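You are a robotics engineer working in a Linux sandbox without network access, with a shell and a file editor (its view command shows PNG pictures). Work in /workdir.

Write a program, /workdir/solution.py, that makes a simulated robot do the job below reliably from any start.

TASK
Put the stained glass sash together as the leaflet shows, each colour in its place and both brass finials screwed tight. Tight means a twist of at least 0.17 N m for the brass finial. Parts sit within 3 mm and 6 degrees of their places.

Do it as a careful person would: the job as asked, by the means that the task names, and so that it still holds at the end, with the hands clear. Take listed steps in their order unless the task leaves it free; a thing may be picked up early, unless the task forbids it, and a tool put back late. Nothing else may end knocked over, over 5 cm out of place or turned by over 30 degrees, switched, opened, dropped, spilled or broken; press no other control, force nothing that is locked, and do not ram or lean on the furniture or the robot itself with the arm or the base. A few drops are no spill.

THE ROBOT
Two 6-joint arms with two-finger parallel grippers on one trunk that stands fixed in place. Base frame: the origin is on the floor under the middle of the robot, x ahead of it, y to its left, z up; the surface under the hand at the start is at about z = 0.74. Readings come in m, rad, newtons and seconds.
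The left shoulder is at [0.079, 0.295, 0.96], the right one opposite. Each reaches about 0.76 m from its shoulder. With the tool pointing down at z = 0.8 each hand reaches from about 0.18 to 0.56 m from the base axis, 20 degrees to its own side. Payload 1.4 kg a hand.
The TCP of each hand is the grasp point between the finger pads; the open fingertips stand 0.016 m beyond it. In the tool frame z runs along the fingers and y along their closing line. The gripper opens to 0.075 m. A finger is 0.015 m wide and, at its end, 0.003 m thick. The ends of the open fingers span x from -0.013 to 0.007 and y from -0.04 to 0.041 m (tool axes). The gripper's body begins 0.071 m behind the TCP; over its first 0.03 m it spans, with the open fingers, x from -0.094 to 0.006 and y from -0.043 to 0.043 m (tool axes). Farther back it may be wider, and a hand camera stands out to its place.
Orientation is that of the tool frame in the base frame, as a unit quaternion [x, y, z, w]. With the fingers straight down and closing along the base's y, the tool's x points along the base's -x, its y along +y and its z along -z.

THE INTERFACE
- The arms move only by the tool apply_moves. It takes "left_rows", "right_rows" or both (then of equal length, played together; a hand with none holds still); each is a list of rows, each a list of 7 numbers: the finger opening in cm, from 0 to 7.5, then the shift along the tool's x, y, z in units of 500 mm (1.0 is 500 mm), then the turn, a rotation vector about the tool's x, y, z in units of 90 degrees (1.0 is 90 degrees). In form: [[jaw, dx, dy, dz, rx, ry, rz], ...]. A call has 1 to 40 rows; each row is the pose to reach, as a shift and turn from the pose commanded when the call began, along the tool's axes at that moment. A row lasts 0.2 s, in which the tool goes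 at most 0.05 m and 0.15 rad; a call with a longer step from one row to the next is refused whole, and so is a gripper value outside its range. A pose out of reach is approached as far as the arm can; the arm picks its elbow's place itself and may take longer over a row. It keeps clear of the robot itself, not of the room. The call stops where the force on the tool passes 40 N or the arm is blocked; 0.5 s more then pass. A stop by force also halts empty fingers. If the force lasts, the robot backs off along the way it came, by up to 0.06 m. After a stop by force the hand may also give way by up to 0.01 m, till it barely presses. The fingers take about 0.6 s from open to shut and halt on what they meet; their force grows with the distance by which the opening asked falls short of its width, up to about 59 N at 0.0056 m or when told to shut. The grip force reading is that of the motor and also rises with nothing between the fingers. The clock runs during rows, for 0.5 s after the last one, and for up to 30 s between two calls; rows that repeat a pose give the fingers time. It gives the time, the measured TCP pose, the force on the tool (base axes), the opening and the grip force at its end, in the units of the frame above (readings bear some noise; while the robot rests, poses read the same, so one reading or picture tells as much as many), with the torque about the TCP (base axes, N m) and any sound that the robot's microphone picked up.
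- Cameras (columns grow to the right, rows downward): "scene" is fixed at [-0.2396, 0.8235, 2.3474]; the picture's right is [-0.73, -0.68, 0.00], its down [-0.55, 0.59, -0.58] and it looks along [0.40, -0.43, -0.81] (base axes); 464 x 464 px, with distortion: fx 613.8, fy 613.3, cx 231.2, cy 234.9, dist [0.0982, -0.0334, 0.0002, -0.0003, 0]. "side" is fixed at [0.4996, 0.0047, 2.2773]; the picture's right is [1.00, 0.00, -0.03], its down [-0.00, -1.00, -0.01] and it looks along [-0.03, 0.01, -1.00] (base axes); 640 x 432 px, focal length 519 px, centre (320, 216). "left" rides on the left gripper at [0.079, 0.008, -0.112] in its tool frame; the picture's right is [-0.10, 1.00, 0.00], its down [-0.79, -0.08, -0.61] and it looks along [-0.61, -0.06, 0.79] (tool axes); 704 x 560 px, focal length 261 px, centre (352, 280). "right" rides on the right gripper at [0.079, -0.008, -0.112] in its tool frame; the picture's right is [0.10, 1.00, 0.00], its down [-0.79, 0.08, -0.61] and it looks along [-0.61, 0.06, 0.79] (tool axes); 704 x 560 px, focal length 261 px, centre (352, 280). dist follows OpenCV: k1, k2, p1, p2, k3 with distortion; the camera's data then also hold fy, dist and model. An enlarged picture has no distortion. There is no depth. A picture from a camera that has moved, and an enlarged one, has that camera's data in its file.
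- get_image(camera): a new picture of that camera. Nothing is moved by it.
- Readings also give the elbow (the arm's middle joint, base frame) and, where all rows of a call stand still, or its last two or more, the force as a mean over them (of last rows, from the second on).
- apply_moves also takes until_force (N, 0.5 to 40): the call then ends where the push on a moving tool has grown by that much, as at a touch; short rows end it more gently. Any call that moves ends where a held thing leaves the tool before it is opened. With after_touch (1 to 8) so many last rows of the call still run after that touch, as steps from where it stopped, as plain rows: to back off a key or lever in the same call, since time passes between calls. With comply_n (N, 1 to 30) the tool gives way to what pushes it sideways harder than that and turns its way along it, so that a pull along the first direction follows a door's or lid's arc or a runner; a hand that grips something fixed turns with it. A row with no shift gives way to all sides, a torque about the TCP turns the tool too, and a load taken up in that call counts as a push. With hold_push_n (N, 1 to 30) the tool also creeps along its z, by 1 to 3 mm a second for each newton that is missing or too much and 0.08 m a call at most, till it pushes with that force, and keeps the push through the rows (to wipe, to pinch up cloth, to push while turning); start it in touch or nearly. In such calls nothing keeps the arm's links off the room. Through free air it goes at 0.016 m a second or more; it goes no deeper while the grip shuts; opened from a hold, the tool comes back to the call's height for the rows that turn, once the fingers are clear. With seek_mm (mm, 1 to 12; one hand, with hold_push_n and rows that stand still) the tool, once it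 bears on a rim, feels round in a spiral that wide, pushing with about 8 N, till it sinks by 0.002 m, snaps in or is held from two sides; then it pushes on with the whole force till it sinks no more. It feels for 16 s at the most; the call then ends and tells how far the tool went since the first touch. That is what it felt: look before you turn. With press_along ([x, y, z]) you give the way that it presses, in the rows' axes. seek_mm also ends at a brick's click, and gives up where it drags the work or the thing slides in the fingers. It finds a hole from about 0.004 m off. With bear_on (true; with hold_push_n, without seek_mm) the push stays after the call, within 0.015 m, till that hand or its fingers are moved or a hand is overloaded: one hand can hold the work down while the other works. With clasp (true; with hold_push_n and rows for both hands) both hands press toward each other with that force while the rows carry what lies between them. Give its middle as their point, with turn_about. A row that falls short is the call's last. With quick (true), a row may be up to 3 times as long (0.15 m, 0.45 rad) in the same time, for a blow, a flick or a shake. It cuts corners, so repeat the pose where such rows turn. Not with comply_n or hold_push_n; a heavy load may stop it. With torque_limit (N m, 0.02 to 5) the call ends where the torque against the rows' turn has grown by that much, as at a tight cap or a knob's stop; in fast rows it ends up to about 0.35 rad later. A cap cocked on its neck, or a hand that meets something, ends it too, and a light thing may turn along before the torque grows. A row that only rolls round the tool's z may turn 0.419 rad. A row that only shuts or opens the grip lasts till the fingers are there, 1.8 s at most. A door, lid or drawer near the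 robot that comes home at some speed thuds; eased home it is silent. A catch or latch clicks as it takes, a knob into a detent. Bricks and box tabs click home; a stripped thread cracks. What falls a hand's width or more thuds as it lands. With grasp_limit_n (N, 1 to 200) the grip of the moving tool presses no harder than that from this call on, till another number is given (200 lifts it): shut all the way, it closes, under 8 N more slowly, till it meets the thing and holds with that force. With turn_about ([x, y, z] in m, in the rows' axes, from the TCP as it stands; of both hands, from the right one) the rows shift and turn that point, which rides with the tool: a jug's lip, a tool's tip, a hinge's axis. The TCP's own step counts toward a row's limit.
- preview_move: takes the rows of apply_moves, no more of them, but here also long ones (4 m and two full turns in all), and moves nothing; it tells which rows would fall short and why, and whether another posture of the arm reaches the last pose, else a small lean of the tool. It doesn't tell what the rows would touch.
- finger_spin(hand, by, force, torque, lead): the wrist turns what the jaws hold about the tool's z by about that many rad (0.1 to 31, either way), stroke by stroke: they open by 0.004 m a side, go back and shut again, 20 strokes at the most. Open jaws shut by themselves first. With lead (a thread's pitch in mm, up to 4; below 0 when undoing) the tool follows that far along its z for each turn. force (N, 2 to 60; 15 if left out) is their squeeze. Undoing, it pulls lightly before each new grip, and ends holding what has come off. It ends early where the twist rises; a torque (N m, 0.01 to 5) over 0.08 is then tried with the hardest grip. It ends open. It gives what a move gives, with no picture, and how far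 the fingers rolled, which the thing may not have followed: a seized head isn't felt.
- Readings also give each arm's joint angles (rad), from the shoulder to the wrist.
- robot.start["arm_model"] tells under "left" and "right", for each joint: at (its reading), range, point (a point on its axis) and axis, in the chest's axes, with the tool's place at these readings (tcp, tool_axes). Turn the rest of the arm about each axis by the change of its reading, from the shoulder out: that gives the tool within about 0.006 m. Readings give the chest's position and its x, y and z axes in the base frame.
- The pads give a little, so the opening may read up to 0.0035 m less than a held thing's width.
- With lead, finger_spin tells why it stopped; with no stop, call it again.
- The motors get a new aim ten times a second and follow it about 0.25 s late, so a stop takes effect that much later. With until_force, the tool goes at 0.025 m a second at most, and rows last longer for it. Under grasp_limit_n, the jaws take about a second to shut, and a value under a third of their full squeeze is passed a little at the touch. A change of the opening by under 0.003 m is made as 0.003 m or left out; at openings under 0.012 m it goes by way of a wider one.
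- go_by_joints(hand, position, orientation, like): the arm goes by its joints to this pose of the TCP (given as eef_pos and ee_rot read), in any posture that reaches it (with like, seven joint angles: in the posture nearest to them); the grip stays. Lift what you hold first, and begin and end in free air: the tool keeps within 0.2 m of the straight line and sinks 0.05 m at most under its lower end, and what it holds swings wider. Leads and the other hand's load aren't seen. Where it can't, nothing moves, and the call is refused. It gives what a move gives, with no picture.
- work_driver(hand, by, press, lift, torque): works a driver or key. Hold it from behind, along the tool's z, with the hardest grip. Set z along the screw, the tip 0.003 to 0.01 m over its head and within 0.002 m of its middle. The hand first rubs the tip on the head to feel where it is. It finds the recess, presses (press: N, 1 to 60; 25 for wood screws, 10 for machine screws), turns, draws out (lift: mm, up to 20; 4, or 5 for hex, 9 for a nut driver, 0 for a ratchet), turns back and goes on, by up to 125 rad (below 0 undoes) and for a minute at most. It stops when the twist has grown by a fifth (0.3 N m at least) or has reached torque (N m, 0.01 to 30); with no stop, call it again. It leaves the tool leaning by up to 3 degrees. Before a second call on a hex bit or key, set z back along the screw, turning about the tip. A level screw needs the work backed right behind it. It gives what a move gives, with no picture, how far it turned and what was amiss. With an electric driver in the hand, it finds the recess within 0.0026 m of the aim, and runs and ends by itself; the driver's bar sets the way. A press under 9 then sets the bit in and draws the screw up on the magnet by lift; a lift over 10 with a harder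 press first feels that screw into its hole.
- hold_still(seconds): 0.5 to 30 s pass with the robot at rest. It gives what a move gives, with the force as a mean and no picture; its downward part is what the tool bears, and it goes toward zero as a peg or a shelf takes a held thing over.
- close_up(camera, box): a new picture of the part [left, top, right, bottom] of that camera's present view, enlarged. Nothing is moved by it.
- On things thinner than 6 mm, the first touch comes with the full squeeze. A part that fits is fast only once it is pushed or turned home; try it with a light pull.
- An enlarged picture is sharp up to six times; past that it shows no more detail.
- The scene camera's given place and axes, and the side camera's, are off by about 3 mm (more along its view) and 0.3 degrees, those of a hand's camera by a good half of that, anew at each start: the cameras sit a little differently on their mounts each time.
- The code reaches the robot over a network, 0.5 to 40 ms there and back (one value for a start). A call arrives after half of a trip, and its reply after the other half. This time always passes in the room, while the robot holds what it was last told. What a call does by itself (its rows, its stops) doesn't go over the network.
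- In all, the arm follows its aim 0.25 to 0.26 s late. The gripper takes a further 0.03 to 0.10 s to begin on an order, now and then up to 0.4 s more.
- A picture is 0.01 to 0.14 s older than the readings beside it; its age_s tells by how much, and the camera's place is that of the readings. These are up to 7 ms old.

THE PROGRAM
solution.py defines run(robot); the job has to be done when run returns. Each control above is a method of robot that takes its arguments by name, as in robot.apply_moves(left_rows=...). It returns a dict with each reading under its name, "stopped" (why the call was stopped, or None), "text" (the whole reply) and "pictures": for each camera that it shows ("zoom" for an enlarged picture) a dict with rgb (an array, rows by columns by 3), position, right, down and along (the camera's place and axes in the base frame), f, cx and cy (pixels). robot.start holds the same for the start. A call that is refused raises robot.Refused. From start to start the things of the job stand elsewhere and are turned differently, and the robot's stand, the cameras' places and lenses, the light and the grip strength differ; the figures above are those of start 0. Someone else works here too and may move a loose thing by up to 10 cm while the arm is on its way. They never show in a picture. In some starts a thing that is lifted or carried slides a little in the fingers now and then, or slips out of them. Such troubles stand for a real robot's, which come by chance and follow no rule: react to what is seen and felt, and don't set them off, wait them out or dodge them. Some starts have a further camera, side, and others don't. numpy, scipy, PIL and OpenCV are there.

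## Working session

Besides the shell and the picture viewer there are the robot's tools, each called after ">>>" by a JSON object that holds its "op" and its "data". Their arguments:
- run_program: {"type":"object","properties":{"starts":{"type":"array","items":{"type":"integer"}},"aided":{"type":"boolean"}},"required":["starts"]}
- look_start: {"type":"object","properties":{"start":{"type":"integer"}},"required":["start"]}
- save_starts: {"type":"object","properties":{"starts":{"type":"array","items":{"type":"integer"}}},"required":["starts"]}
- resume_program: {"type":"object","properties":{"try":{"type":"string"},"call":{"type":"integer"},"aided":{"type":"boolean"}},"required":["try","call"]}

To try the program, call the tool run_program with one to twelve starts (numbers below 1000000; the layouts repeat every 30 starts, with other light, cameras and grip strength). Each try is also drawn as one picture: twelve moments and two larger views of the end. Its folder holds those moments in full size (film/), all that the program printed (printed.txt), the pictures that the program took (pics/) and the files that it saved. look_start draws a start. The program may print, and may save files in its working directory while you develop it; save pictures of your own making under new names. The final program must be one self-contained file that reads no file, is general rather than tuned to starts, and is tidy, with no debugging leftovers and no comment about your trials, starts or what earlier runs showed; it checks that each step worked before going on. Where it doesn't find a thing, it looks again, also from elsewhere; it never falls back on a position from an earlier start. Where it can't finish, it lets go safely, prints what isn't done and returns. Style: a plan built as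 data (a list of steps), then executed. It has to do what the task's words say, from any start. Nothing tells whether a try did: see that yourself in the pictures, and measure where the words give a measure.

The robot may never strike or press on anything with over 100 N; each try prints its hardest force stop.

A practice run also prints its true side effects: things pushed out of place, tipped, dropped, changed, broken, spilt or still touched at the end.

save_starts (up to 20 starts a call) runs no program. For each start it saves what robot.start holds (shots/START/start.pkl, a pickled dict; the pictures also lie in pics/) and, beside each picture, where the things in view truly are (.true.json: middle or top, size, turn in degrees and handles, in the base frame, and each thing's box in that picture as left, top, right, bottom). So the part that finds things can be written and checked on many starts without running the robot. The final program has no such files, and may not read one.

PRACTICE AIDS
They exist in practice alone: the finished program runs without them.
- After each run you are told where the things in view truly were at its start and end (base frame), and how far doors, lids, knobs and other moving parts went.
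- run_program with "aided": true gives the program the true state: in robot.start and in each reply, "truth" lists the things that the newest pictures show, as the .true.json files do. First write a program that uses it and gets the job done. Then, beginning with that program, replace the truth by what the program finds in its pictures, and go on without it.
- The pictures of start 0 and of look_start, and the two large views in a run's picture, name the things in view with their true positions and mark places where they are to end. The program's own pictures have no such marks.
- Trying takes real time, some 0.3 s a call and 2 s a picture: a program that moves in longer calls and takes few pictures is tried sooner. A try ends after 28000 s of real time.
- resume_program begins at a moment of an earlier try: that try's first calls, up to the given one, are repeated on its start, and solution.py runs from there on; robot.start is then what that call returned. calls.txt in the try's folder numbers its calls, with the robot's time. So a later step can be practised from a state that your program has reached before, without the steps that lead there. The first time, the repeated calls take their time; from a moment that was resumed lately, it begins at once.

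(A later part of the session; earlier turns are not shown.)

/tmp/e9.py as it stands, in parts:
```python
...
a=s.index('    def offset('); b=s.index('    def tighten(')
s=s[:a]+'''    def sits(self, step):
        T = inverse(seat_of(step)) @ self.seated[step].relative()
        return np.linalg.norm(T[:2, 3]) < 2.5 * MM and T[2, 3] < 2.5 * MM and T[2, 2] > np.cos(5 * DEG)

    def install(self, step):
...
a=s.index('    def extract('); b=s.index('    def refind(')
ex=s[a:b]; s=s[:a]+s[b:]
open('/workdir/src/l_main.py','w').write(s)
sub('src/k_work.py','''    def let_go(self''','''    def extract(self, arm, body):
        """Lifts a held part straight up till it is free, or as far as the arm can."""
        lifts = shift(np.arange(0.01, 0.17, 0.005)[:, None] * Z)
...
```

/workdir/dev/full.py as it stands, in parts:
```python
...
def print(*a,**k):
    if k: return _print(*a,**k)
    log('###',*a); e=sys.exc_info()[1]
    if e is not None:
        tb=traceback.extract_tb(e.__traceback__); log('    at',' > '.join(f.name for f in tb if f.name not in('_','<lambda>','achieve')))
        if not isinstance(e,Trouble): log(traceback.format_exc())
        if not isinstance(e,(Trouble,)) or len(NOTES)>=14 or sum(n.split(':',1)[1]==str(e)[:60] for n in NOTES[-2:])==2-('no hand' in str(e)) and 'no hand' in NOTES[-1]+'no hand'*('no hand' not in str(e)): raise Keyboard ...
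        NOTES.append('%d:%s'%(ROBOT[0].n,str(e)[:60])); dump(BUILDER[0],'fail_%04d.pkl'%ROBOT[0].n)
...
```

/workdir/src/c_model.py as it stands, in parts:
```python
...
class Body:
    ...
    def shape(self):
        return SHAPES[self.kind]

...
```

>>> {"op": "run_program", "data": {"starts": [400,430,404,406,408,410,409,425,441,443,445,447]}}

```text
start 400: the program ran to its end; ended at 482 s after 269 calls; force stops 0; side effects: none; picture: runs/041_start400/film.png
truly, at the start (base frame, m): sash frame middle [0.686, -0.023, 0.837], turned 122.0 degrees; upright bar middle [0.427, 0.28, 0.828], turned -89.0 degrees; upright bar middle [0.497, 0.281, 0.828], turned -89.0 degrees; blue pane middle [0.572, 0.209, 0.778], turned -86.0 degrees; red pane middle [0.605, -0.332, 0.778], turned -61.0 degrees; blue pane middle [0.5, -0.389, 0.778], turned -61.0 degrees; yellow pane middle [0.552, -0.36, 0.778], turned -61.0 degrees; green pane middle [0.692, 0.218, 0.778], turned -86.0 degrees; yellow pane middle [0.632, 0.214, 0.778], turned -86.0 degrees; cross bar middle [0.533, 0.096, 0.747], turned -104.0 degrees; cross bar middle [0.441, 0.145, 0.747], turned -2.0 degrees; cross bar middle [0.357, -0.32, 0.747], turned -85.0 degrees; head rail middle [0.439, -0.05, 0.75], turned -97.0 degrees; brass finial middle [0.353, 0.316, 0.752], turned 177.0 degrees; brass finial middle [0.391, -0.429, 0.752], turned -134.0 degrees; mullion block middle [0.462, 0.281, 0.751], turned -89.0 degrees
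truly, at the end (base frame, m): sash frame middle [0.38, -0.058, 0.837], turned 92.0 degrees; upright bar middle [0.381, -0.102, 0.831], turned -88.0 degrees; upright bar middle [0.378, -0.015, 0.831], turned -88.0 degrees; blue pane middle [0.572, 0.209, 0.778], turned -86.0 degrees; red pane middle [0.38, -0.058, 0.798], turned 92.0 degrees; blue pane middle [0.376, 0.029, 0.798], turned 92.0 degrees; yellow pane middle [0.551, -0.361, 0.778], turned -61.0 degrees; green pane middle [0.692, 0.218, 0.778], turned -86.0 degrees; yellow pane middle [0.632, 0.214, 0.778], turned -86.0 degrees; cross bar middle [0.421, 0.395, 0.747], turned -14.0 degrees; cross bar middle [0.38, -0.52, 0.747], turned 0.0 degrees; cross bar middle [0.357, -0.32, 0.747], turned -85.0 degrees; head rail middle [0.481, 0.477, 0.75], turned -36.0 degrees; brass finial middle [0.379, 0.186, 0.752], turned 173.0 degrees; brass finial middle [0.391, -0.429, 0.752], turned -134.0 degrees; pane rack middle [0.551, -0.361, 0.75], turned -61.0 degrees
done 6 of 19 troubles 2 ["Trouble('no hand can bring the blue pane to its seat')"]

start 430: the program ran to its end; ended at 1900 s after 1059 calls; force stops 0; side effects: none; picture: runs/041_start430/film.png
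truly, at the start (base frame, m): sash frame middle [0.686, -0.023, 0.837], turned 122.0 degrees; upright bar middle [0.427, 0.28, 0.828], turned -89.0 degrees; upright bar middle [0.497, 0.281, 0.828], turned -89.0 degrees; blue pane middle [0.572, 0.209, 0.778], turned -86.0 degrees; red pane middle [0.605, -0.332, 0.778], turned -61.0 degrees; blue pane middle [0.5, -0.389, 0.778], turned -61.0 degrees; yellow pane middle [0.552, -0.36, 0.778], turned -61.0 degrees; green pane middle [0.692, 0.218, 0.778], turned -86.0 degrees; yellow pane middle [0.632, 0.214, 0.778], turned -86.0 degrees; cross bar middle [0.533, 0.096, 0.747], turned -104.0 degrees; cross bar middle [0.441, 0.145, 0.747], turned -2.0 degrees; cross bar middle [0.357, -0.32, 0.747], turned -85.0 degrees; head rail middle [0.439, -0.05, 0.75], turned -97.0 degrees; brass finial middle [0.353, 0.316, 0.752], turned 177.0 degrees; brass finial middle [0.391, -0.429, 0.752], turned -134.0 degrees; mullion block middle [0.462, 0.281, 0.751], turned -89.0 degrees
truly, at the end (base frame, m): sash frame middle [0.358, 0.023, 0.837], turned 88.0 degrees; upright bar middle [0.356, -0.02, 0.831], turned -92.0 degrees; upright bar middle [0.359, 0.067, 0.831], turned -92.0 degrees; blue pane middle [0.355, -0.064, 0.798], turned -92.0 degrees; red pane middle [0.358, 0.024, 0.798], turned 89.0 degrees; blue pane middle [0.36, 0.11, 0.798], turned 88.0 degrees; yellow pane middle [0.355, -0.063, 0.87], turned 89.0 degrees; green pane middle [0.357, 0.024, 0.87], turned -91.0 degrees; yellow pane middle [0.359, 0.11, 0.87], turned -92.0 degrees; cross bar middle [0.36, 0.111, 0.834], turned -91.0 degrees; cross bar middle [0.358, 0.023, 0.834], turned 89.0 degrees; cross bar middle [0.355, -0.065, 0.834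], turned 88.0 degrees; head rail middle [0.357, 0.023, 0.913], turned -92.0 degrees; brass finial middle [0.361, 0.16, 0.939], turned 101.0 degrees; brass finial middle [0.354, -0.113, 0.939], turned -157.0 degrees
done 19 of 19 troubles 0 []

start 404: the program ran to its end; ended at 1587 s after 863 calls; force stops 0; side effects: none; picture: runs/041_start404/film.png
truly, at the start (base frame, m): sash frame middle [0.567, 0.036, 0.837], turned -76.0 degrees; upright bar middle [0.362, 0.41, 0.828], turned -69.0 degrees; upright bar middle [0.428, 0.435, 0.828], turned -69.0 degrees; blue pane middle [0.52, 0.306, 0.778], turned -84.0 degrees; red pane middle [0.564, -0.227, 0.778], turned -76.0 degrees; blue pane middle [0.447, -0.257, 0.778], turned -76.0 degrees; yellow pane middle [0.506, -0.242, 0.778], turned -76.0 degrees; green pane middle [0.639, 0.32, 0.778], turned -84.0 degrees; yellow pane middle [0.58, 0.313, 0.778], turned -84.0 degrees; cross bar middle [0.431, -0.026, 0.747], turned -77.0 degrees; cross bar middle [0.32, -0.228, 0.747], turned -171.0 degrees; cross bar middle [0.445, 0.13, 0.747], turned 105.0 degrees; head rail middle [0.286, 0.306, 0.75], turned 90.0 degrees; brass finial middle [0.518, 0.457, 0.752], turned 107.0 degrees; brass finial middle [0.372, -0.335, 0.752], turned 46.0 degrees; mullion block middle [0.395, 0.423, 0.751], turned -69.0 degrees
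truly, at the end (base frame, m): sash frame middle [0.336, 0.001, 0.837], turned -91.0 degrees; upright bar middle [0.335, -0.043, 0.831], turned -91.0 degrees; upright bar middle [0.336, 0.045, 0.831], turned 90.0 degrees; blue pane middle [0.337, 0.088, 0.798], turned -91.0 degrees; red pane middle [0.336, 0.001, 0.798], turned 90.0 degrees; blue pane middle [0.335, -0.087, 0.798], turned 89.0 degrees; yellow pane middle [0.335, -0.087, 0.87], turned -90.0 degrees; green pane middle [0.335, 0.0, 0.87], turned -90.0 degrees; yellow pane middle [0.336, 0.088, 0.87], turned -91.0 degrees; cross bar middle [0.336, 0.001, 0.834], turned -90.0 degrees; cross bar middle [0.335, -0.087, 0.834], turned -91.0 degrees; cross bar middle [0.337, 0.089, 0.834], turned 90.0 degrees; head rail middle [0.335, 0.001, 0.913], turned 89.0 degrees; brass finial middle [0.337, 0.137, 0.939], turned 115.0 degrees; brass finial middle [0.334, -0.135, 0.939], turned -131.0 degrees; mullion block middle [0.395, 0.423, 0.751], turned -69.0 degrees
done 19 of 19 troubles 0 []

start 406: the program ran to its end; ended at 1965 s after 1130 calls; force stops 1, the hardest at 40 N; side effects: none; picture: runs/041_start406/film.png
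truly, at the start (base frame, m): sash frame middle [0.539, -0.016, 0.837], turned -79.0 degrees; upright bar middle [0.41, 0.362, 0.828], turned -99.0 degrees; upright bar middle [0.479, 0.352, 0.828], turned -99.0 degrees; blue pane middle [0.474, 0.229, 0.778], turned -94.0 degrees; red pane middle [0.485, -0.297, 0.778], turned -62.0 degrees; blue pane middle [0.379, -0.354, 0.778], turned -62.0 degrees; yellow pane middle [0.432, -0.325, 0.778], turned -62.0 degrees; green pane middle [0.594, 0.222, 0.778], turned -94.0 degrees; yellow pane middle [0.534, 0.225, 0.778], turned -94.0 degrees; cross bar middle [0.657, 0.271, 0.747], turned 87.0 degrees; cross bar middle [0.35, 0.253, 0.747], turned -29.0 degrees; cross bar middle [0.295, -0.304, 0.747], turned -105.0 degrees; head rail middle [0.397, 0.02, 0.75], turned 92.0 degrees; brass finial middle [0.33, 0.183, 0.752], turned 83.0 degrees; brass finial middle [0.321, -0.146, 0.752], turned 36.0 degrees; pane rack middle [0.432, -0.325, 0.75], turned -62.0 degrees
truly, at the end (base frame, m): sash frame middle [0.363, -0.013, 0.837], turned -80.0 degrees; upright bar middle [0.355, 0.03, 0.831], turned -81.0 degrees; upright bar middle [0.37, -0.056, 0.831], turned 100.0 degrees; blue pane middle [0.348, 0.074, 0.798], turned -80.0 degrees; red pane middle [0.363, -0.013, 0.798], turned 100.0 degrees; blue pane middle [0.378, -0.099, 0.798], turned 101.0 degrees; yellow pane middle [0.379, -0.099, 0.87], turned 100.0 degrees; green pane middle [0.362, -0.013, 0.87], turned -80.0 degrees; yellow pane middle [0.348, 0.074, 0.87], turned 100.0 degrees; cross bar middle [0.363, -0.013, 0.834], turned -80.0 degrees; cross bar middle [0.348, 0.073, 0.834], turned -80.0 degrees; cross bar middle [0.377, -0.099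, 0.834], turned -80.0 degrees; head rail middle [0.363, -0.012, 0.913], turned 100.0 degrees; brass finial middle [0.386, -0.147, 0.939], turned 174.0 degrees; brass finial middle [0.34, 0.121, 0.939], turned -75.0 degrees; mullion block middle [0.443, 0.357, 0.751], turned -99.0 degrees
done 19 of 19 troubles 5 ['213:the left hand was stopped: stopped in row 24 (left hand): th']

start 408: the program ran to its end; ended at 1665 s after 953 calls; force stops 0; side effects: none; picture: runs/041_start408/film.png
truly, at the start (base frame, m): sash frame middle [0.505, 0.145, 0.837], turned 155.0 degrees; upright bar middle [0.446, 0.438, 0.828], turned -108.0 degrees; upright bar middle [0.513, 0.416, 0.828], turned -108.0 degrees; blue pane middle [0.489, 0.317, 0.778], turned -91.0 degrees; red pane middle [0.402, -0.248, 0.778], turned -108.0 degrees; blue pane middle [0.288, -0.211, 0.778], turned -108.0 degrees; yellow pane middle [0.345, -0.229, 0.778], turned -108.0 degrees; green pane middle [0.609, 0.314, 0.778], turned -91.0 degrees; yellow pane middle [0.549, 0.316, 0.778], turned -91.0 degrees; cross bar middle [0.514, 0.001, 0.747], turned -4.0 degrees; cross bar middle [0.29, 0.292, 0.747], turned -129.0 degrees; cross bar middle [0.48, -0.105, 0.747], turned 25.0 degrees; head rail middle [0.286, 0.029, 0.75], turned -91.0 degrees; brass finial middle [0.398, 0.323, 0.752], turned -152.0 degrees; brass finial middle [0.582, -0.076, 0.752], turned 107.0 degrees; pane rack middle [0.345, -0.229, 0.75], turned -108.0 degrees
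truly, at the end (base frame, m): sash frame middle [0.37, 0.037, 0.837], turned 89.0 degrees; upright bar middle [0.371, 0.081, 0.831], turned 89.0 degrees; upright bar middle [0.369, -0.007, 0.831], turned 89.0 degrees; blue pane middle [0.372, 0.125, 0.798], turned 89.0 degrees; red pane middle [0.369, 0.037, 0.798], turned -91.0 degrees; blue pane middle [0.368, -0.051, 0.798], turned -91.0 degrees; yellow pane middle [0.368, -0.05, 0.87], turned -91.0 degrees; green pane middle [0.37, 0.037, 0.87], turned 89.0 degrees; yellow pane middle [0.371, 0.124, 0.87], turned 89.0 degrees; cross bar middle [0.368, -0.051, 0.834], turned 89.0 degrees; cross bar middle [0.372, 0.124, 0.834], turned 89.0 degrees; cross bar middle [0.37, 0.036, 0.834], turned 89.0 degrees; head rail middle [0.369, 0.037, 0.913], turned 89.0 degrees; brass finial middle [0.373, 0.173, 0.939], turned 149.0 degrees; brass finial middle [0.367, -0.099, 0.939], turned -145.0 degrees; mullion block middle [0.479, 0.427, 0.751], turned -108.0 degrees
done 19 of 19 troubles 1 ["69:the finial isn't where it was"]

start 410: the program ran to its end; ended at 1841 s after 1065 calls; force stops 0; side effects: none; picture: runs/041_start410/film.png
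truly, at the start (base frame, m): sash frame middle [0.614, 0.023, 0.837], turned -159.0 degrees; upright bar middle [0.53, 0.374, 0.828], turned -96.0 degrees; upright bar middle [0.6, 0.366, 0.828], turned -96.0 degrees; blue pane middle [0.491, 0.202, 0.778], turned -100.0 degrees; red pane middle [0.59, -0.315, 0.778], turned -90.0 degrees; blue pane middle [0.47, -0.315, 0.778], turned -90.0 degrees; yellow pane middle [0.53, -0.315, 0.778], turned -90.0 degrees; green pane middle [0.609, 0.18, 0.778], turned -100.0 degrees; yellow pane middle [0.55, 0.191, 0.778], turned -100.0 degrees; cross bar middle [0.326, 0.181, 0.747], turned -93.0 degrees; cross bar middle [0.538, -0.149, 0.747], turned 6.0 degrees; cross bar middle [0.626, -0.409, 0.747], turned 33.0 degrees; head rail middle [0.322, -0.059, 0.75], turned 80.0 degrees; brass finial middle [0.389, 0.217, 0.752], turned -126.0 degrees; brass finial middle [0.668, -0.297, 0.752], turned -74.0 degrees; pane rack middle [0.53, -0.315, 0.75], turned -90.0 degrees
truly, at the end (base frame, m): sash frame middle [0.39, -0.05, 0.837], turned 80.0 degrees; upright bar middle [0.397, -0.007, 0.831], turned 80.0 degrees; upright bar middle [0.382, -0.093, 0.831], turned -100.0 degrees; blue pane middle [0.404, 0.037, 0.798], turned -99.0 degrees; red pane middle [0.389, -0.05, 0.798], turned 80.0 degrees; blue pane middle [0.374, -0.136, 0.798], turned 80.0 degrees; yellow pane middle [0.374, -0.135, 0.87], turned 80.0 degrees; green pane middle [0.39, -0.05, 0.87], turned -100.0 degrees; yellow pane middle [0.405, 0.037, 0.87], turned -100.0 degrees; cross bar middle [0.404, 0.036, 0.834], turned -100.0 degrees; cross bar middle [0.39, -0.05, 0.834], turned 80.0 degrees; cross bar middle [0.375, -0.136, 0.834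], turned 81.0 degrees; head rail middle [0.39, -0.05, 0.913], turned 80.0 degrees; brass finial middle [0.413, 0.084, 0.939], turned 164.0 degrees; brass finial middle [0.367, -0.184, 0.939], turned 173.0 degrees
done 19 of 19 troubles 0 []

start 409: the program ran to its end; ended at 1691 s after 888 calls; force stops 0; side effects: none; picture: runs/041_start409/film.png
truly, at the start (base frame, m): sash frame middle [0.479, 0.014, 0.837], turned -93.0 degrees; upright bar middle [0.323, 0.304, 0.828], turned -57.0 degrees; upright bar middle [0.382, 0.341, 0.828], turned -57.0 degrees; blue pane middle [0.47, 0.246, 0.778], turned -82.0 degrees; red pane middle [0.551, -0.29, 0.778], turned -87.0 degrees; blue pane middle [0.431, -0.296, 0.778], turned -87.0 degrees; yellow pane middle [0.491, -0.293, 0.778], turned -87.0 degrees; green pane middle [0.589, 0.262, 0.778], turned -82.0 degrees; yellow pane middle [0.53, 0.254, 0.778], turned -82.0 degrees; cross bar middle [0.563, -0.152, 0.747], turned 92.0 degrees; cross bar middle [0.381, -0.046, 0.747], turned -82.0 degrees; cross bar middle [0.251, -0.019, 0.747], turned -90.0 degrees; head rail middle [0.319, 0.019, 0.75], turned -84.0 degrees; brass finial middle [0.619, 0.36, 0.752], turned 106.0 degrees; brass finial middle [0.363, -0.195, 0.752], turned -41.0 degrees; mullion block middle [0.352, 0.323, 0.751], turned -57.0 degrees
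truly, at the end (base frame, m): sash frame middle [0.354, 0.048, 0.837], turned -80.0 degrees; upright bar middle [0.361, 0.004, 0.831], turned -80.0 degrees; upright bar middle [0.347, 0.091, 0.831], turned -81.0 degrees; blue pane middle [0.339, 0.134, 0.798], turned -81.0 degrees; red pane middle [0.354, 0.047, 0.798], turned -80.0 degrees; blue pane middle [0.368, -0.038, 0.798], turned -80.0 degrees; yellow pane middle [0.369, -0.038, 0.87], turned -80.0 degrees; green pane middle [0.354, 0.047, 0.87], turned 100.0 degrees; yellow pane middle [0.34, 0.133, 0.87], turned 100.0 degrees; cross bar middle [0.354, 0.047, 0.834], turned 100.0 degrees; cross bar middle [0.368, -0.039, 0.834], turned 100.0 degrees; cross bar middle [0.339, 0.134, 0.834], turned -81.0 degrees; head rail middle [0.353, 0.048, 0.913], turned -81.0 degrees; brass finial middle [0.332, 0.182, 0.939], turned -120.0 degrees; brass finial middle [0.377, -0.087, 0.939], turned -145.0 degrees; mullion block middle [0.352, 0.322, 0.751], turned -57.0 degrees
done 19 of 19 troubles 1 ["352:the cross bar isn't where it was"]

start 425: the program ran to its end; ended at 451 s after 286 calls; force stops 0; side effects: none; picture: runs/041_start425/film.png
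truly, at the start (base frame, m): sash frame middle [0.514, 0.012, 0.837], turned -82.0 degrees; upright bar middle [0.415, 0.455, 0.828], turned -87.0 degrees; upright bar middle [0.485, 0.459, 0.828], turned -87.0 degrees; blue pane middle [0.516, 0.297, 0.778], turned -80.0 degrees; red pane middle [0.571, -0.259, 0.778], turned -92.0 degrees; blue pane middle [0.451, -0.255, 0.778], turned -92.0 degrees; yellow pane middle [0.511, -0.257, 0.778], turned -92.0 degrees; green pane middle [0.635, 0.317, 0.778], turned -80.0 degrees; yellow pane middle [0.576, 0.307, 0.778], turned -80.0 degrees; cross bar middle [0.414, 0.032, 0.747], turned 81.0 degrees; cross bar middle [0.656, 0.133, 0.747], turned -7.0 degrees; cross bar middle [0.398, -0.107, 0.747], turned -71.0 degrees; head rail middle [0.319, 0.003, 0.75], turned -100.0 degrees; brass finial middle [0.32, 0.341, 0.752], turned -21.0 degrees; brass finial middle [0.381, -0.227, 0.752], turned -126.0 degrees; pane rack middle [0.511, -0.257, 0.75], turned -92.0 degrees
truly, at the end (base frame, m): sash frame middle [0.301, 0.004, 0.843], turned -91.0 degrees; upright bar middle [0.415, 0.455, 0.828], turned -87.0 degrees; upright bar middle [0.485, 0.459, 0.828], turned -87.0 degrees; blue pane middle [0.485, 0.297, 0.778], turned -67.0 degrees; red pane middle [0.571, -0.259, 0.778], turned -92.0 degrees; blue pane middle [0.451, -0.255, 0.778], turned -92.0 degrees; yellow pane middle [0.511, -0.257, 0.778], turned -92.0 degrees; green pane middle [0.595, 0.344, 0.778], turned -67.0 degrees; yellow pane middle [0.54, 0.321, 0.778], turned -67.0 degrees; cross bar middle [0.414, 0.032, 0.747], turned 81.0 degrees; cross bar middle [0.36, -0.055, 0.747], turned -95.0 degrees; cross bar middle [0.4, -0.439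, 0.747], turned 91.0 degrees; head rail middle [0.459, -0.359, 0.75], turned 159.0 degrees; brass finial middle [0.32, 0.341, 0.752], turned -21.0 degrees; brass finial middle [0.381, -0.227, 0.752], turned -126.0 degrees; mullion block middle [0.45, 0.457, 0.751], turned -87.0 degrees
done 1 of 19 troubles 4 ["Trouble('not found: frame')"]

start 441: the program ran to its end; ended at 1623 s after 875 calls; force stops 0; side effects: none; picture: runs/041_start441/film.png
truly, at the start (base frame, m): sash frame middle [0.597, 0.034, 0.837], turned 145.0 degrees; upright bar middle [0.358, 0.386, 0.828], turned -74.0 degrees; upright bar middle [0.425, 0.405, 0.828], turned -74.0 degrees; blue pane middle [0.382, 0.243, 0.778], turned -88.0 degrees; red pane middle [0.487, -0.238, 0.778], turned -73.0 degrees; blue pane middle [0.372, -0.273, 0.778], turned -73.0 degrees; yellow pane middle [0.43, -0.256, 0.778], turned -73.0 degrees; green pane middle [0.502, 0.246, 0.778], turned -88.0 degrees; yellow pane middle [0.442, 0.245, 0.778], turned -88.0 degrees; cross bar middle [0.608, 0.253, 0.747], turned -97.0 degrees; cross bar middle [0.382, 0.153, 0.747], turned 33.0 degrees; cross bar middle [0.319, -0.132, 0.747], turned 88.0 degrees; head rail middle [0.275, 0.091, 0.75], turned 95.0 degrees; brass finial middle [0.251, 0.29, 0.752], turned 169.0 degrees; brass finial middle [0.583, -0.312, 0.752], turned 178.0 degrees; mullion block middle [0.391, 0.395, 0.751], turned -74.0 degrees
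truly, at the end (base frame, m): sash frame middle [0.376, 0.0, 0.837], turned 90.0 degrees; upright bar middle [0.376, -0.044, 0.831], turned -90.0 degrees; upright bar middle [0.376, 0.043, 0.831], turned -90.0 degrees; blue pane middle [0.376, 0.087, 0.798], turned -89.0 degrees; red pane middle [0.376, 0.0, 0.798], turned 90.0 degrees; blue pane middle [0.376, -0.088, 0.798], turned 91.0 degrees; yellow pane middle [0.376, -0.087, 0.87], turned -90.0 degrees; green pane middle [0.376, 0.0, 0.87], turned -90.0 degrees; yellow pane middle [0.376, 0.087, 0.87], turned -90.0 degrees; cross bar middle [0.376, 0.0, 0.834], turned 90.0 degrees; cross bar middle [0.375, 0.086, 0.834], turned 90.0 degrees; cross bar middle [0.376, -0.088, 0.834], turned 90.0 degrees; head rail middle [0.376, 0.0, 0.913], turned 90.0 degrees; brass finial middle [0.375, 0.136, 0.939], turned -135.0 degrees; brass finial middle [0.377, -0.136, 0.939], turned -79.0 degrees; mullion block middle [0.391, 0.395, 0.751], turned -74.0 degrees
done 19 of 19 troubles 0 []

start 443: the program ran to its end; ended at 1686 s after 892 calls; force stops 0; side effects: none; picture: runs/041_start443/film.png
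truly, at the start (base frame, m): sash frame middle [0.652, 0.006, 0.837], turned 140.0 degrees; upright bar middle [0.449, 0.374, 0.828], turned -82.0 degrees; upright bar middle [0.519, 0.385, 0.828], turned -82.0 degrees; blue pane middle [0.374, 0.236, 0.778], turned -105.0 degrees; red pane middle [0.509, -0.285, 0.778], turned -73.0 degrees; blue pane middle [0.395, -0.32, 0.778], turned -73.0 degrees; yellow pane middle [0.452, -0.303, 0.778], turned -73.0 degrees; green pane middle [0.491, 0.205, 0.778], turned -105.0 degrees; yellow pane middle [0.433, 0.22, 0.778], turned -105.0 degrees; cross bar middle [0.355, 0.405, 0.747], turned -47.0 degrees; cross bar middle [0.415, -0.175, 0.747], turned -14.0 degrees; cross bar middle [0.665, -0.203, 0.747], turned 104.0 degrees; head rail middle [0.303, -0.192, 0.75], turned 82.0 degrees; brass finial middle [0.694, 0.252, 0.752], turned -58.0 degrees; brass finial middle [0.528, -0.185, 0.752], turned 36.0 degrees; pane rack middle [0.452, -0.303, 0.75], turned -73.0 degrees
truly, at the end (base frame, m): sash frame middle [0.391, -0.035, 0.837], turned 91.0 degrees; upright bar middle [0.391, -0.079, 0.831], turned 90.0 degrees; upright bar middle [0.39, 0.009, 0.831], turned 90.0 degrees; blue pane middle [0.389, 0.053, 0.798], turned 91.0 degrees; red pane middle [0.391, -0.035, 0.798], turned 91.0 degrees; blue pane middle [0.391, -0.122, 0.798], turned -89.0 degrees; yellow pane middle [0.391, -0.122, 0.87], turned -89.0 degrees; green pane middle [0.39, -0.035, 0.87], turned 91.0 degrees; yellow pane middle [0.39, 0.053, 0.87], turned -89.0 degrees; cross bar middle [0.391, -0.036, 0.834], turned -89.0 degrees; cross bar middle [0.39, 0.052, 0.834], turned -89.0 degrees; cross bar middle [0.391, -0.123,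 0.834], turned -89.0 degrees; head rail middle [0.391, -0.036, 0.913], turned 91.0 degrees; brass finial middle [0.393, -0.171, 0.939], turned -177.0 degrees; brass finial middle [0.389, 0.101, 0.939], turned -127.0 degrees; mullion block middle [0.483, 0.379, 0.751], turned -82.0 degrees
done 19 of 19 troubles 0 []

start 445: the program ran to its end; ended at 1906 s after 1004 calls; force stops 0; side effects: none; picture: runs/041_start445/film.png
truly, at the start (base frame, m): sash frame middle [0.593, 0.028, 0.837], turned -67.0 degrees; upright bar middle [0.385, 0.441, 0.828], turned -106.0 degrees; upright bar middle [0.452, 0.422, 0.828], turned -106.0 degrees; blue pane middle [0.412, 0.313, 0.778], turned -93.0 degrees; red pane middle [0.57, -0.294, 0.778], turned -122.0 degrees; blue pane middle [0.468, -0.231, 0.778], turned -122.0 degrees; yellow pane middle [0.519, -0.262, 0.778], turned -122.0 degrees; green pane middle [0.532, 0.307, 0.778], turned -93.0 degrees; yellow pane middle [0.472, 0.31, 0.778], turned -93.0 degrees; cross bar middle [0.435, 0.11, 0.747], turned 0.0 degrees; cross bar middle [0.33, 0.192, 0.747], turned 3.0 degrees; cross bar middle [0.443, -0.093, 0.747], turned 79.0 degrees; head rail middle [0.318, -0.076, 0.75], turned -90.0 degrees; brass finial middle [0.646, 0.403, 0.752], turned 8.0 degrees; brass finial middle [0.384, -0.185, 0.752], turned -169.0 degrees; pane rack middle [0.472, 0.31, 0.75], turned -93.0 degrees
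truly, at the end (base frame, m): sash frame middle [0.323, 0.001, 0.837], turned -91.0 degrees; upright bar middle [0.324, 0.045, 0.831], turned 89.0 degrees; upright bar middle [0.322, -0.042, 0.831], turned 89.0 degrees; blue pane middle [0.325, 0.089, 0.798], turned 89.0 degrees; red pane middle [0.322, 0.001, 0.798], turned -91.0 degrees; blue pane middle [0.32, -0.087, 0.798], turned -91.0 degrees; yellow pane middle [0.321, -0.087, 0.87], turned -91.0 degrees; green pane middle [0.322, 0.002, 0.87], turned 89.0 degrees; yellow pane middle [0.324, 0.089, 0.87], turned 89.0 degrees; cross bar middle [0.324, 0.089, 0.834], turned -91.0 degrees; cross bar middle [0.321, -0.087, 0.834], turned -91.0 degrees; cross bar middle [0.323, 0.002, 0.834], turned 89.0 degrees; head rail middle [0.323, 0.002, 0.913], turned -91.0 degrees; brass finial middle [0.326, 0.137, 0.939], turned 49.0 degrees; brass finial middle [0.32, -0.135, 0.939], turned -119.0 degrees; mullion block middle [0.418, 0.432, 0.751], turned -106.0 degrees
done 19 of 19 troubles 1 ['612:the left hand was stopped: stopped in row 6 (left hand): the']

start 447: the program ran to its end; ended at 1636 s after 890 calls; force stops 0; side effects: none; picture: runs/041_start447/film.png
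truly, at the start (base frame, m): sash frame middle [0.616, 0.167, 0.837], turned -14.0 degrees; upright bar middle [0.439, 0.519, 0.828], turned -82.0 degrees; upright bar middle [0.508, 0.529, 0.828], turned -82.0 degrees; blue pane middle [0.359, 0.369, 0.778], turned -81.0 degrees; red pane middle [0.557, -0.209, 0.778], turned -92.0 degrees; blue pane middle [0.437, -0.205, 0.778], turned -92.0 degrees; yellow pane middle [0.497, -0.207, 0.778], turned -92.0 degrees; green pane middle [0.477, 0.387, 0.778], turned -81.0 degrees; yellow pane middle [0.418, 0.378, 0.778], turned -81.0 degrees; cross bar middle [0.533, 0.003, 0.747], turned -153.0 degrees; cross bar middle [0.347, 0.253, 0.747], turned 164.0 degrees; cross bar middle [0.43, 0.033, 0.747], turned 169.0 degrees; head rail middle [0.332, 0.039, 0.75], turned -93.0 degrees; brass finial middle [0.565, 0.414, 0.752], turned 85.0 degrees; brass finial middle [0.686, -0.042, 0.752], turned -60.0 degrees; pane rack middle [0.418, 0.378, 0.75], turned -81.0 degrees
truly, at the end (base frame, m): sash frame middle [0.323, -0.002, 0.837], turned -91.0 degrees; upright bar middle [0.323, -0.046, 0.831], turned 89.0 degrees; upright bar middle [0.324, 0.042, 0.831], turned 89.0 degrees; blue pane middle [0.324, 0.086, 0.798], turned 89.0 degrees; red pane middle [0.323, -0.001, 0.798], turned -91.0 degrees; blue pane middle [0.322, -0.089, 0.798], turned -91.0 degrees; yellow pane middle [0.322, -0.089, 0.87], turned -91.0 degrees; green pane middle [0.323, -0.003, 0.87], turned 89.0 degrees; yellow pane middle [0.324, 0.086, 0.87], turned 89.0 degrees; cross bar middle [0.323, -0.002, 0.834], turned -91.0 degrees; cross bar middle [0.324, 0.086, 0.834], turned 89.0 degrees; cross bar middle [0.322, -0.09, 0.834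], turned -90.0 degrees; head rail middle [0.323, -0.002, 0.913], turned -91.0 degrees; brass finial middle [0.322, -0.138, 0.939], turned -115.0 degrees; brass finial middle [0.325, 0.134, 0.939], turned 102.0 degrees; pane rack middle [0.417, 0.378, 0.75], turned -81.0 degrees
done 19 of 19 troubles 1 ["344:the cross bar isn't where it was"]
```

```bash
cd /workdir; for s in 430 404 409 445; do echo == $s $(grep -c twist runs/041_start$s/log.txt); grep -B1 -e 'twist 45' runs/041_start$s/log.txt | grep -v '^--' | sed 's/^\[[^]]*\] *//' | paste - - | tail -3 | cut -c1-170; done; echo; grep -e CARRY -e '###' -e 'down at' -e ' at ' -e 'site' -e LOST -e '  !' runs/041_start425/log.txt | grep -v -e 'take ' | cut -c1-170 | head -40
```

```text
== 430 33
wrench F [-3.   1.6 -0.8] T [0.06 0.17 0.1 ]	twist 45 False h 1.5 off [-0.4  0.9  0.  54.2]
wrench F [0.3 0.5 0. ] T [-0.07 -0.03 -0.02]	twist 45 True h 1.4 off [-0.4  0.4  0.3 46.3]
wrench F [-0.5  0.5  0.3] T [-0.02 -0.05 -0.01]	twist 45 True h 1.3 off [0.4 0.1 0.  6.5]
== 404 31
wrench F [-0.9  1.  -0.3] T [0.19 0.09 0.04]	twist 45 False h 1.8 off [-0.3  0.7  0.3 53.9]
wrench F [0.9 0.1 0. ] T [-0.2  -0.04 -0.09]	twist 45 True h 1.6 off [-0.3  0.9  0.8 41.2]
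wrench F [-1.1  0.4 -0.1] T [0.03 0.05 0.01]	twist 45 True h 1.4 off [ 0.2 -0.3 -0.4  0.3]
== 409 34
wrench F [ 0.9 -1.3  1. ] T [-0.03  0.04  0.25]	twist 45 False h 0.9 off [-0.8  1.5  0.1 52.4]
wrench F [-1.3  0.9  0.4] T [ 0.12  0.14 -0.01]	twist 45 True h 0.8 off [-1.  -0.6  0.7 18.2]
wrench F [-0.6 -0.6 -0.1] T [-0.01  0.03 -0.01]	twist 45 True h 0.8 off [ 0.7 -0.7 -1.4  0.5]
== 445 34
wrench F [ 1.1 -1.1  3.1] T [0.06 0.07 0.05]	twist 45 False h 1.0 off [-1.1  2.9 -1.3 52.8]
wrench F [-1.5 -0.4 -1. ] T [ 0.16  0.02 -0.07]	twist 45 True h 0.8 off [-1.4  1.3  0.6 48.4]
wrench F [0.1 0.3 0.5] T [ 0.04 -0.02 -0.03]	twist 45 True h 0.7 off [-0.6  0.4  0.  11.8]

[37 65s w303] site (33,-0,90) bad 0.0 3s croR croL~ heaR racL fraR
[37 65s w303] CARRY cross bar to (40,-44,-269)
[51 95s w334]   down at (40,-44,-269)
[51 95s w334] CARRY cross bar to (42,-8,-254)
[65 116s w357]   down at (42,-8,85)
[65 116s w365] site (33,-0,90) bad 0.0 2s heaR racL fraR
[65 116s w365] CARRY head rail to (46,-36,-201)
[83 152s w410]   down at (46,-36,-201)
[83 152s w410] CARRY rack to (54,32,-66)
[99 174s w438]   down at (54,32,-67)
[99 174s w438] CARRY frame to (33,-0,90)
[115 211s w490]   LOST r frame 0.12/0.12/0.12/0.12 d[0. 0. 0. 0. 0. 0.]
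[115 211s w490] ### Couldn't bring the frame and the parts in reach yet: the frame isn't where it was.
[115 211s w490]     at prepare > carry > set_down > locate
[119 220s w507]   LOST lr frame 0.11/0.10/0.14/0.10 d[0. 0. 0. 0. 0. 0.]
[176 303s w649] ### Couldn't bring the frame and the parts in reach yet: not found: frame.
[176 303s w649]     at recover > look_round
[230 380s w769] ### Couldn't bring the frame and the parts in reach yet: not found: frame.
[230 380s w769]     at recover > look_round
[286 451s w888] ### Couldn't bring the frame and the parts in reach yet: not found: frame.
[286 451s w888]     at recover > look_round
```

View /workdir/runs/041_start425/film.png

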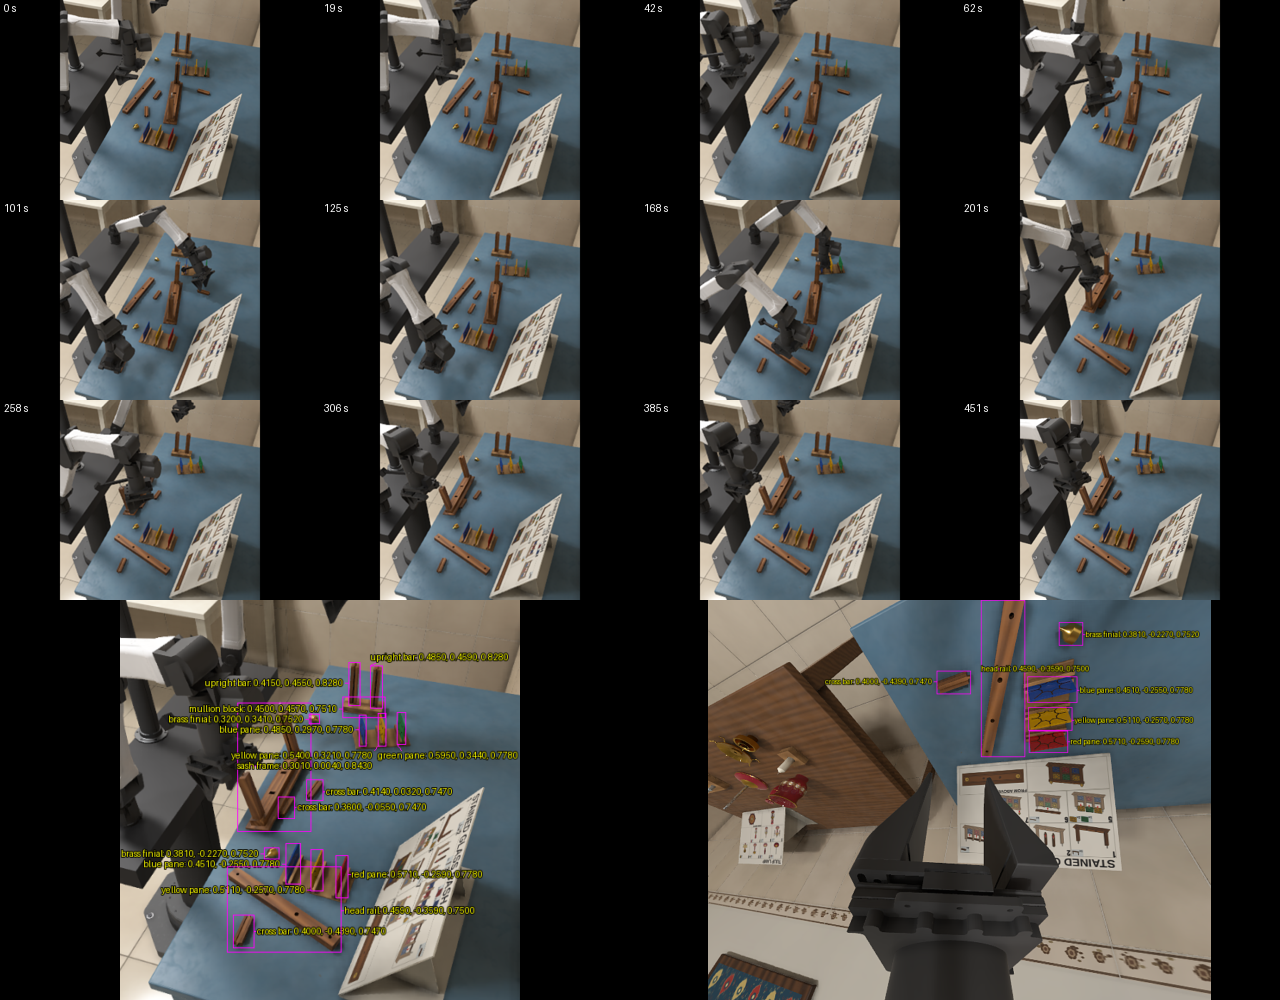

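```bash
cd /workdir && ls runs/041_start425/film/ | tr '\n' ' '; sed -n '/CARRY frame/,/LOST/p' runs/041_start425/log.txt | cut -c1-170; sed -n '/CARRY cross bar to (42/,/down at/p' runs/041_start425/log.txt | cut -c1-170; python - <<'EOF'
import cv2,glob,numpy as np
f=sorted(glob.glob('/workdir/runs/041_start425/film/*')); 
ims=[cv2.imread(x) for x in f[5:10] ]; print([i.shape for i in ims])
h,w=ims[0].shape[:2]
cv2.imwrite('/workdir/scratch/a.png',np.hstack([cv2.resize(i[int(.2*h):int(.75*h),int(.2*w):int(.7*w)],(360,400)) for i in [ims[k] for k in (0,1,2,4)]]))
EOF
```

```text
00_0s.png 01_19s.png 02_42s.png 03_62s.png 04_101s.png 05_125s.png 06_168s.png 07_201s.png 08_258s.png 09_306s.png 10_385s.png 11_451s.png [99 174s w438] CARRY frame to (33,-0,90)
[100 179s w441] take frame right hand grasp [-134.    0.  140.  116.  116.  -21.]  at [51.3  1.2 83.7]
[102 183s w446]   look r frame 0.71 d[ 0.2 -0.9  0.   0.   0.   0.1]
[104 184s w449]   look r frame 0.64 d[-0.2 -1.  -0.  -0.  -0.  -0.2]
[105 186s w450]   settle 0 [ 0.35 -0.68 -0.99] -> [ 0.35 -0.68 -0.99] [-0.08  0.22  0.03]
[106 187s w451]   width 26.6 force 50
[115 211s w490]   LOST r frame 0.12/0.12/0.12/0.12 d[0. 0. 0. 0. 0. 0.]
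[51 95s w334] CARRY cross bar to (42,-8,-254)
[51 95s w334] take cross bar left hand grasp [   9.   -3.   21. -161.   28.   58.] rough at [66.  13.4 74.7]
[53 100s w338]   look l cross bar 0.66 d[ 1.5 -0.4  0.   0.   0.  -0. ]
[55 102s w340]   look l cross bar 0.65 d[ 0.   0.   0.  -0.   0.  -0.2]
[56 102s w340]   settle 0 [ 0.51 -0.15 -0.81] -> [ 0.51 -0.15 -0.81] [ 0.03 -0.17 -0.04]
[57 104s w341]   width 18.9 force 50
[65 116s w357]   look l cross bar 0.56 d[ 1.9  1.2 -0.   0.   0.  -0.7]
[65 116s w357]   down at (42,-8,85)
[(400, 640, 3), (400, 640, 3), (400, 640, 3), (400, 640, 3), (400, 640, 3)]
```

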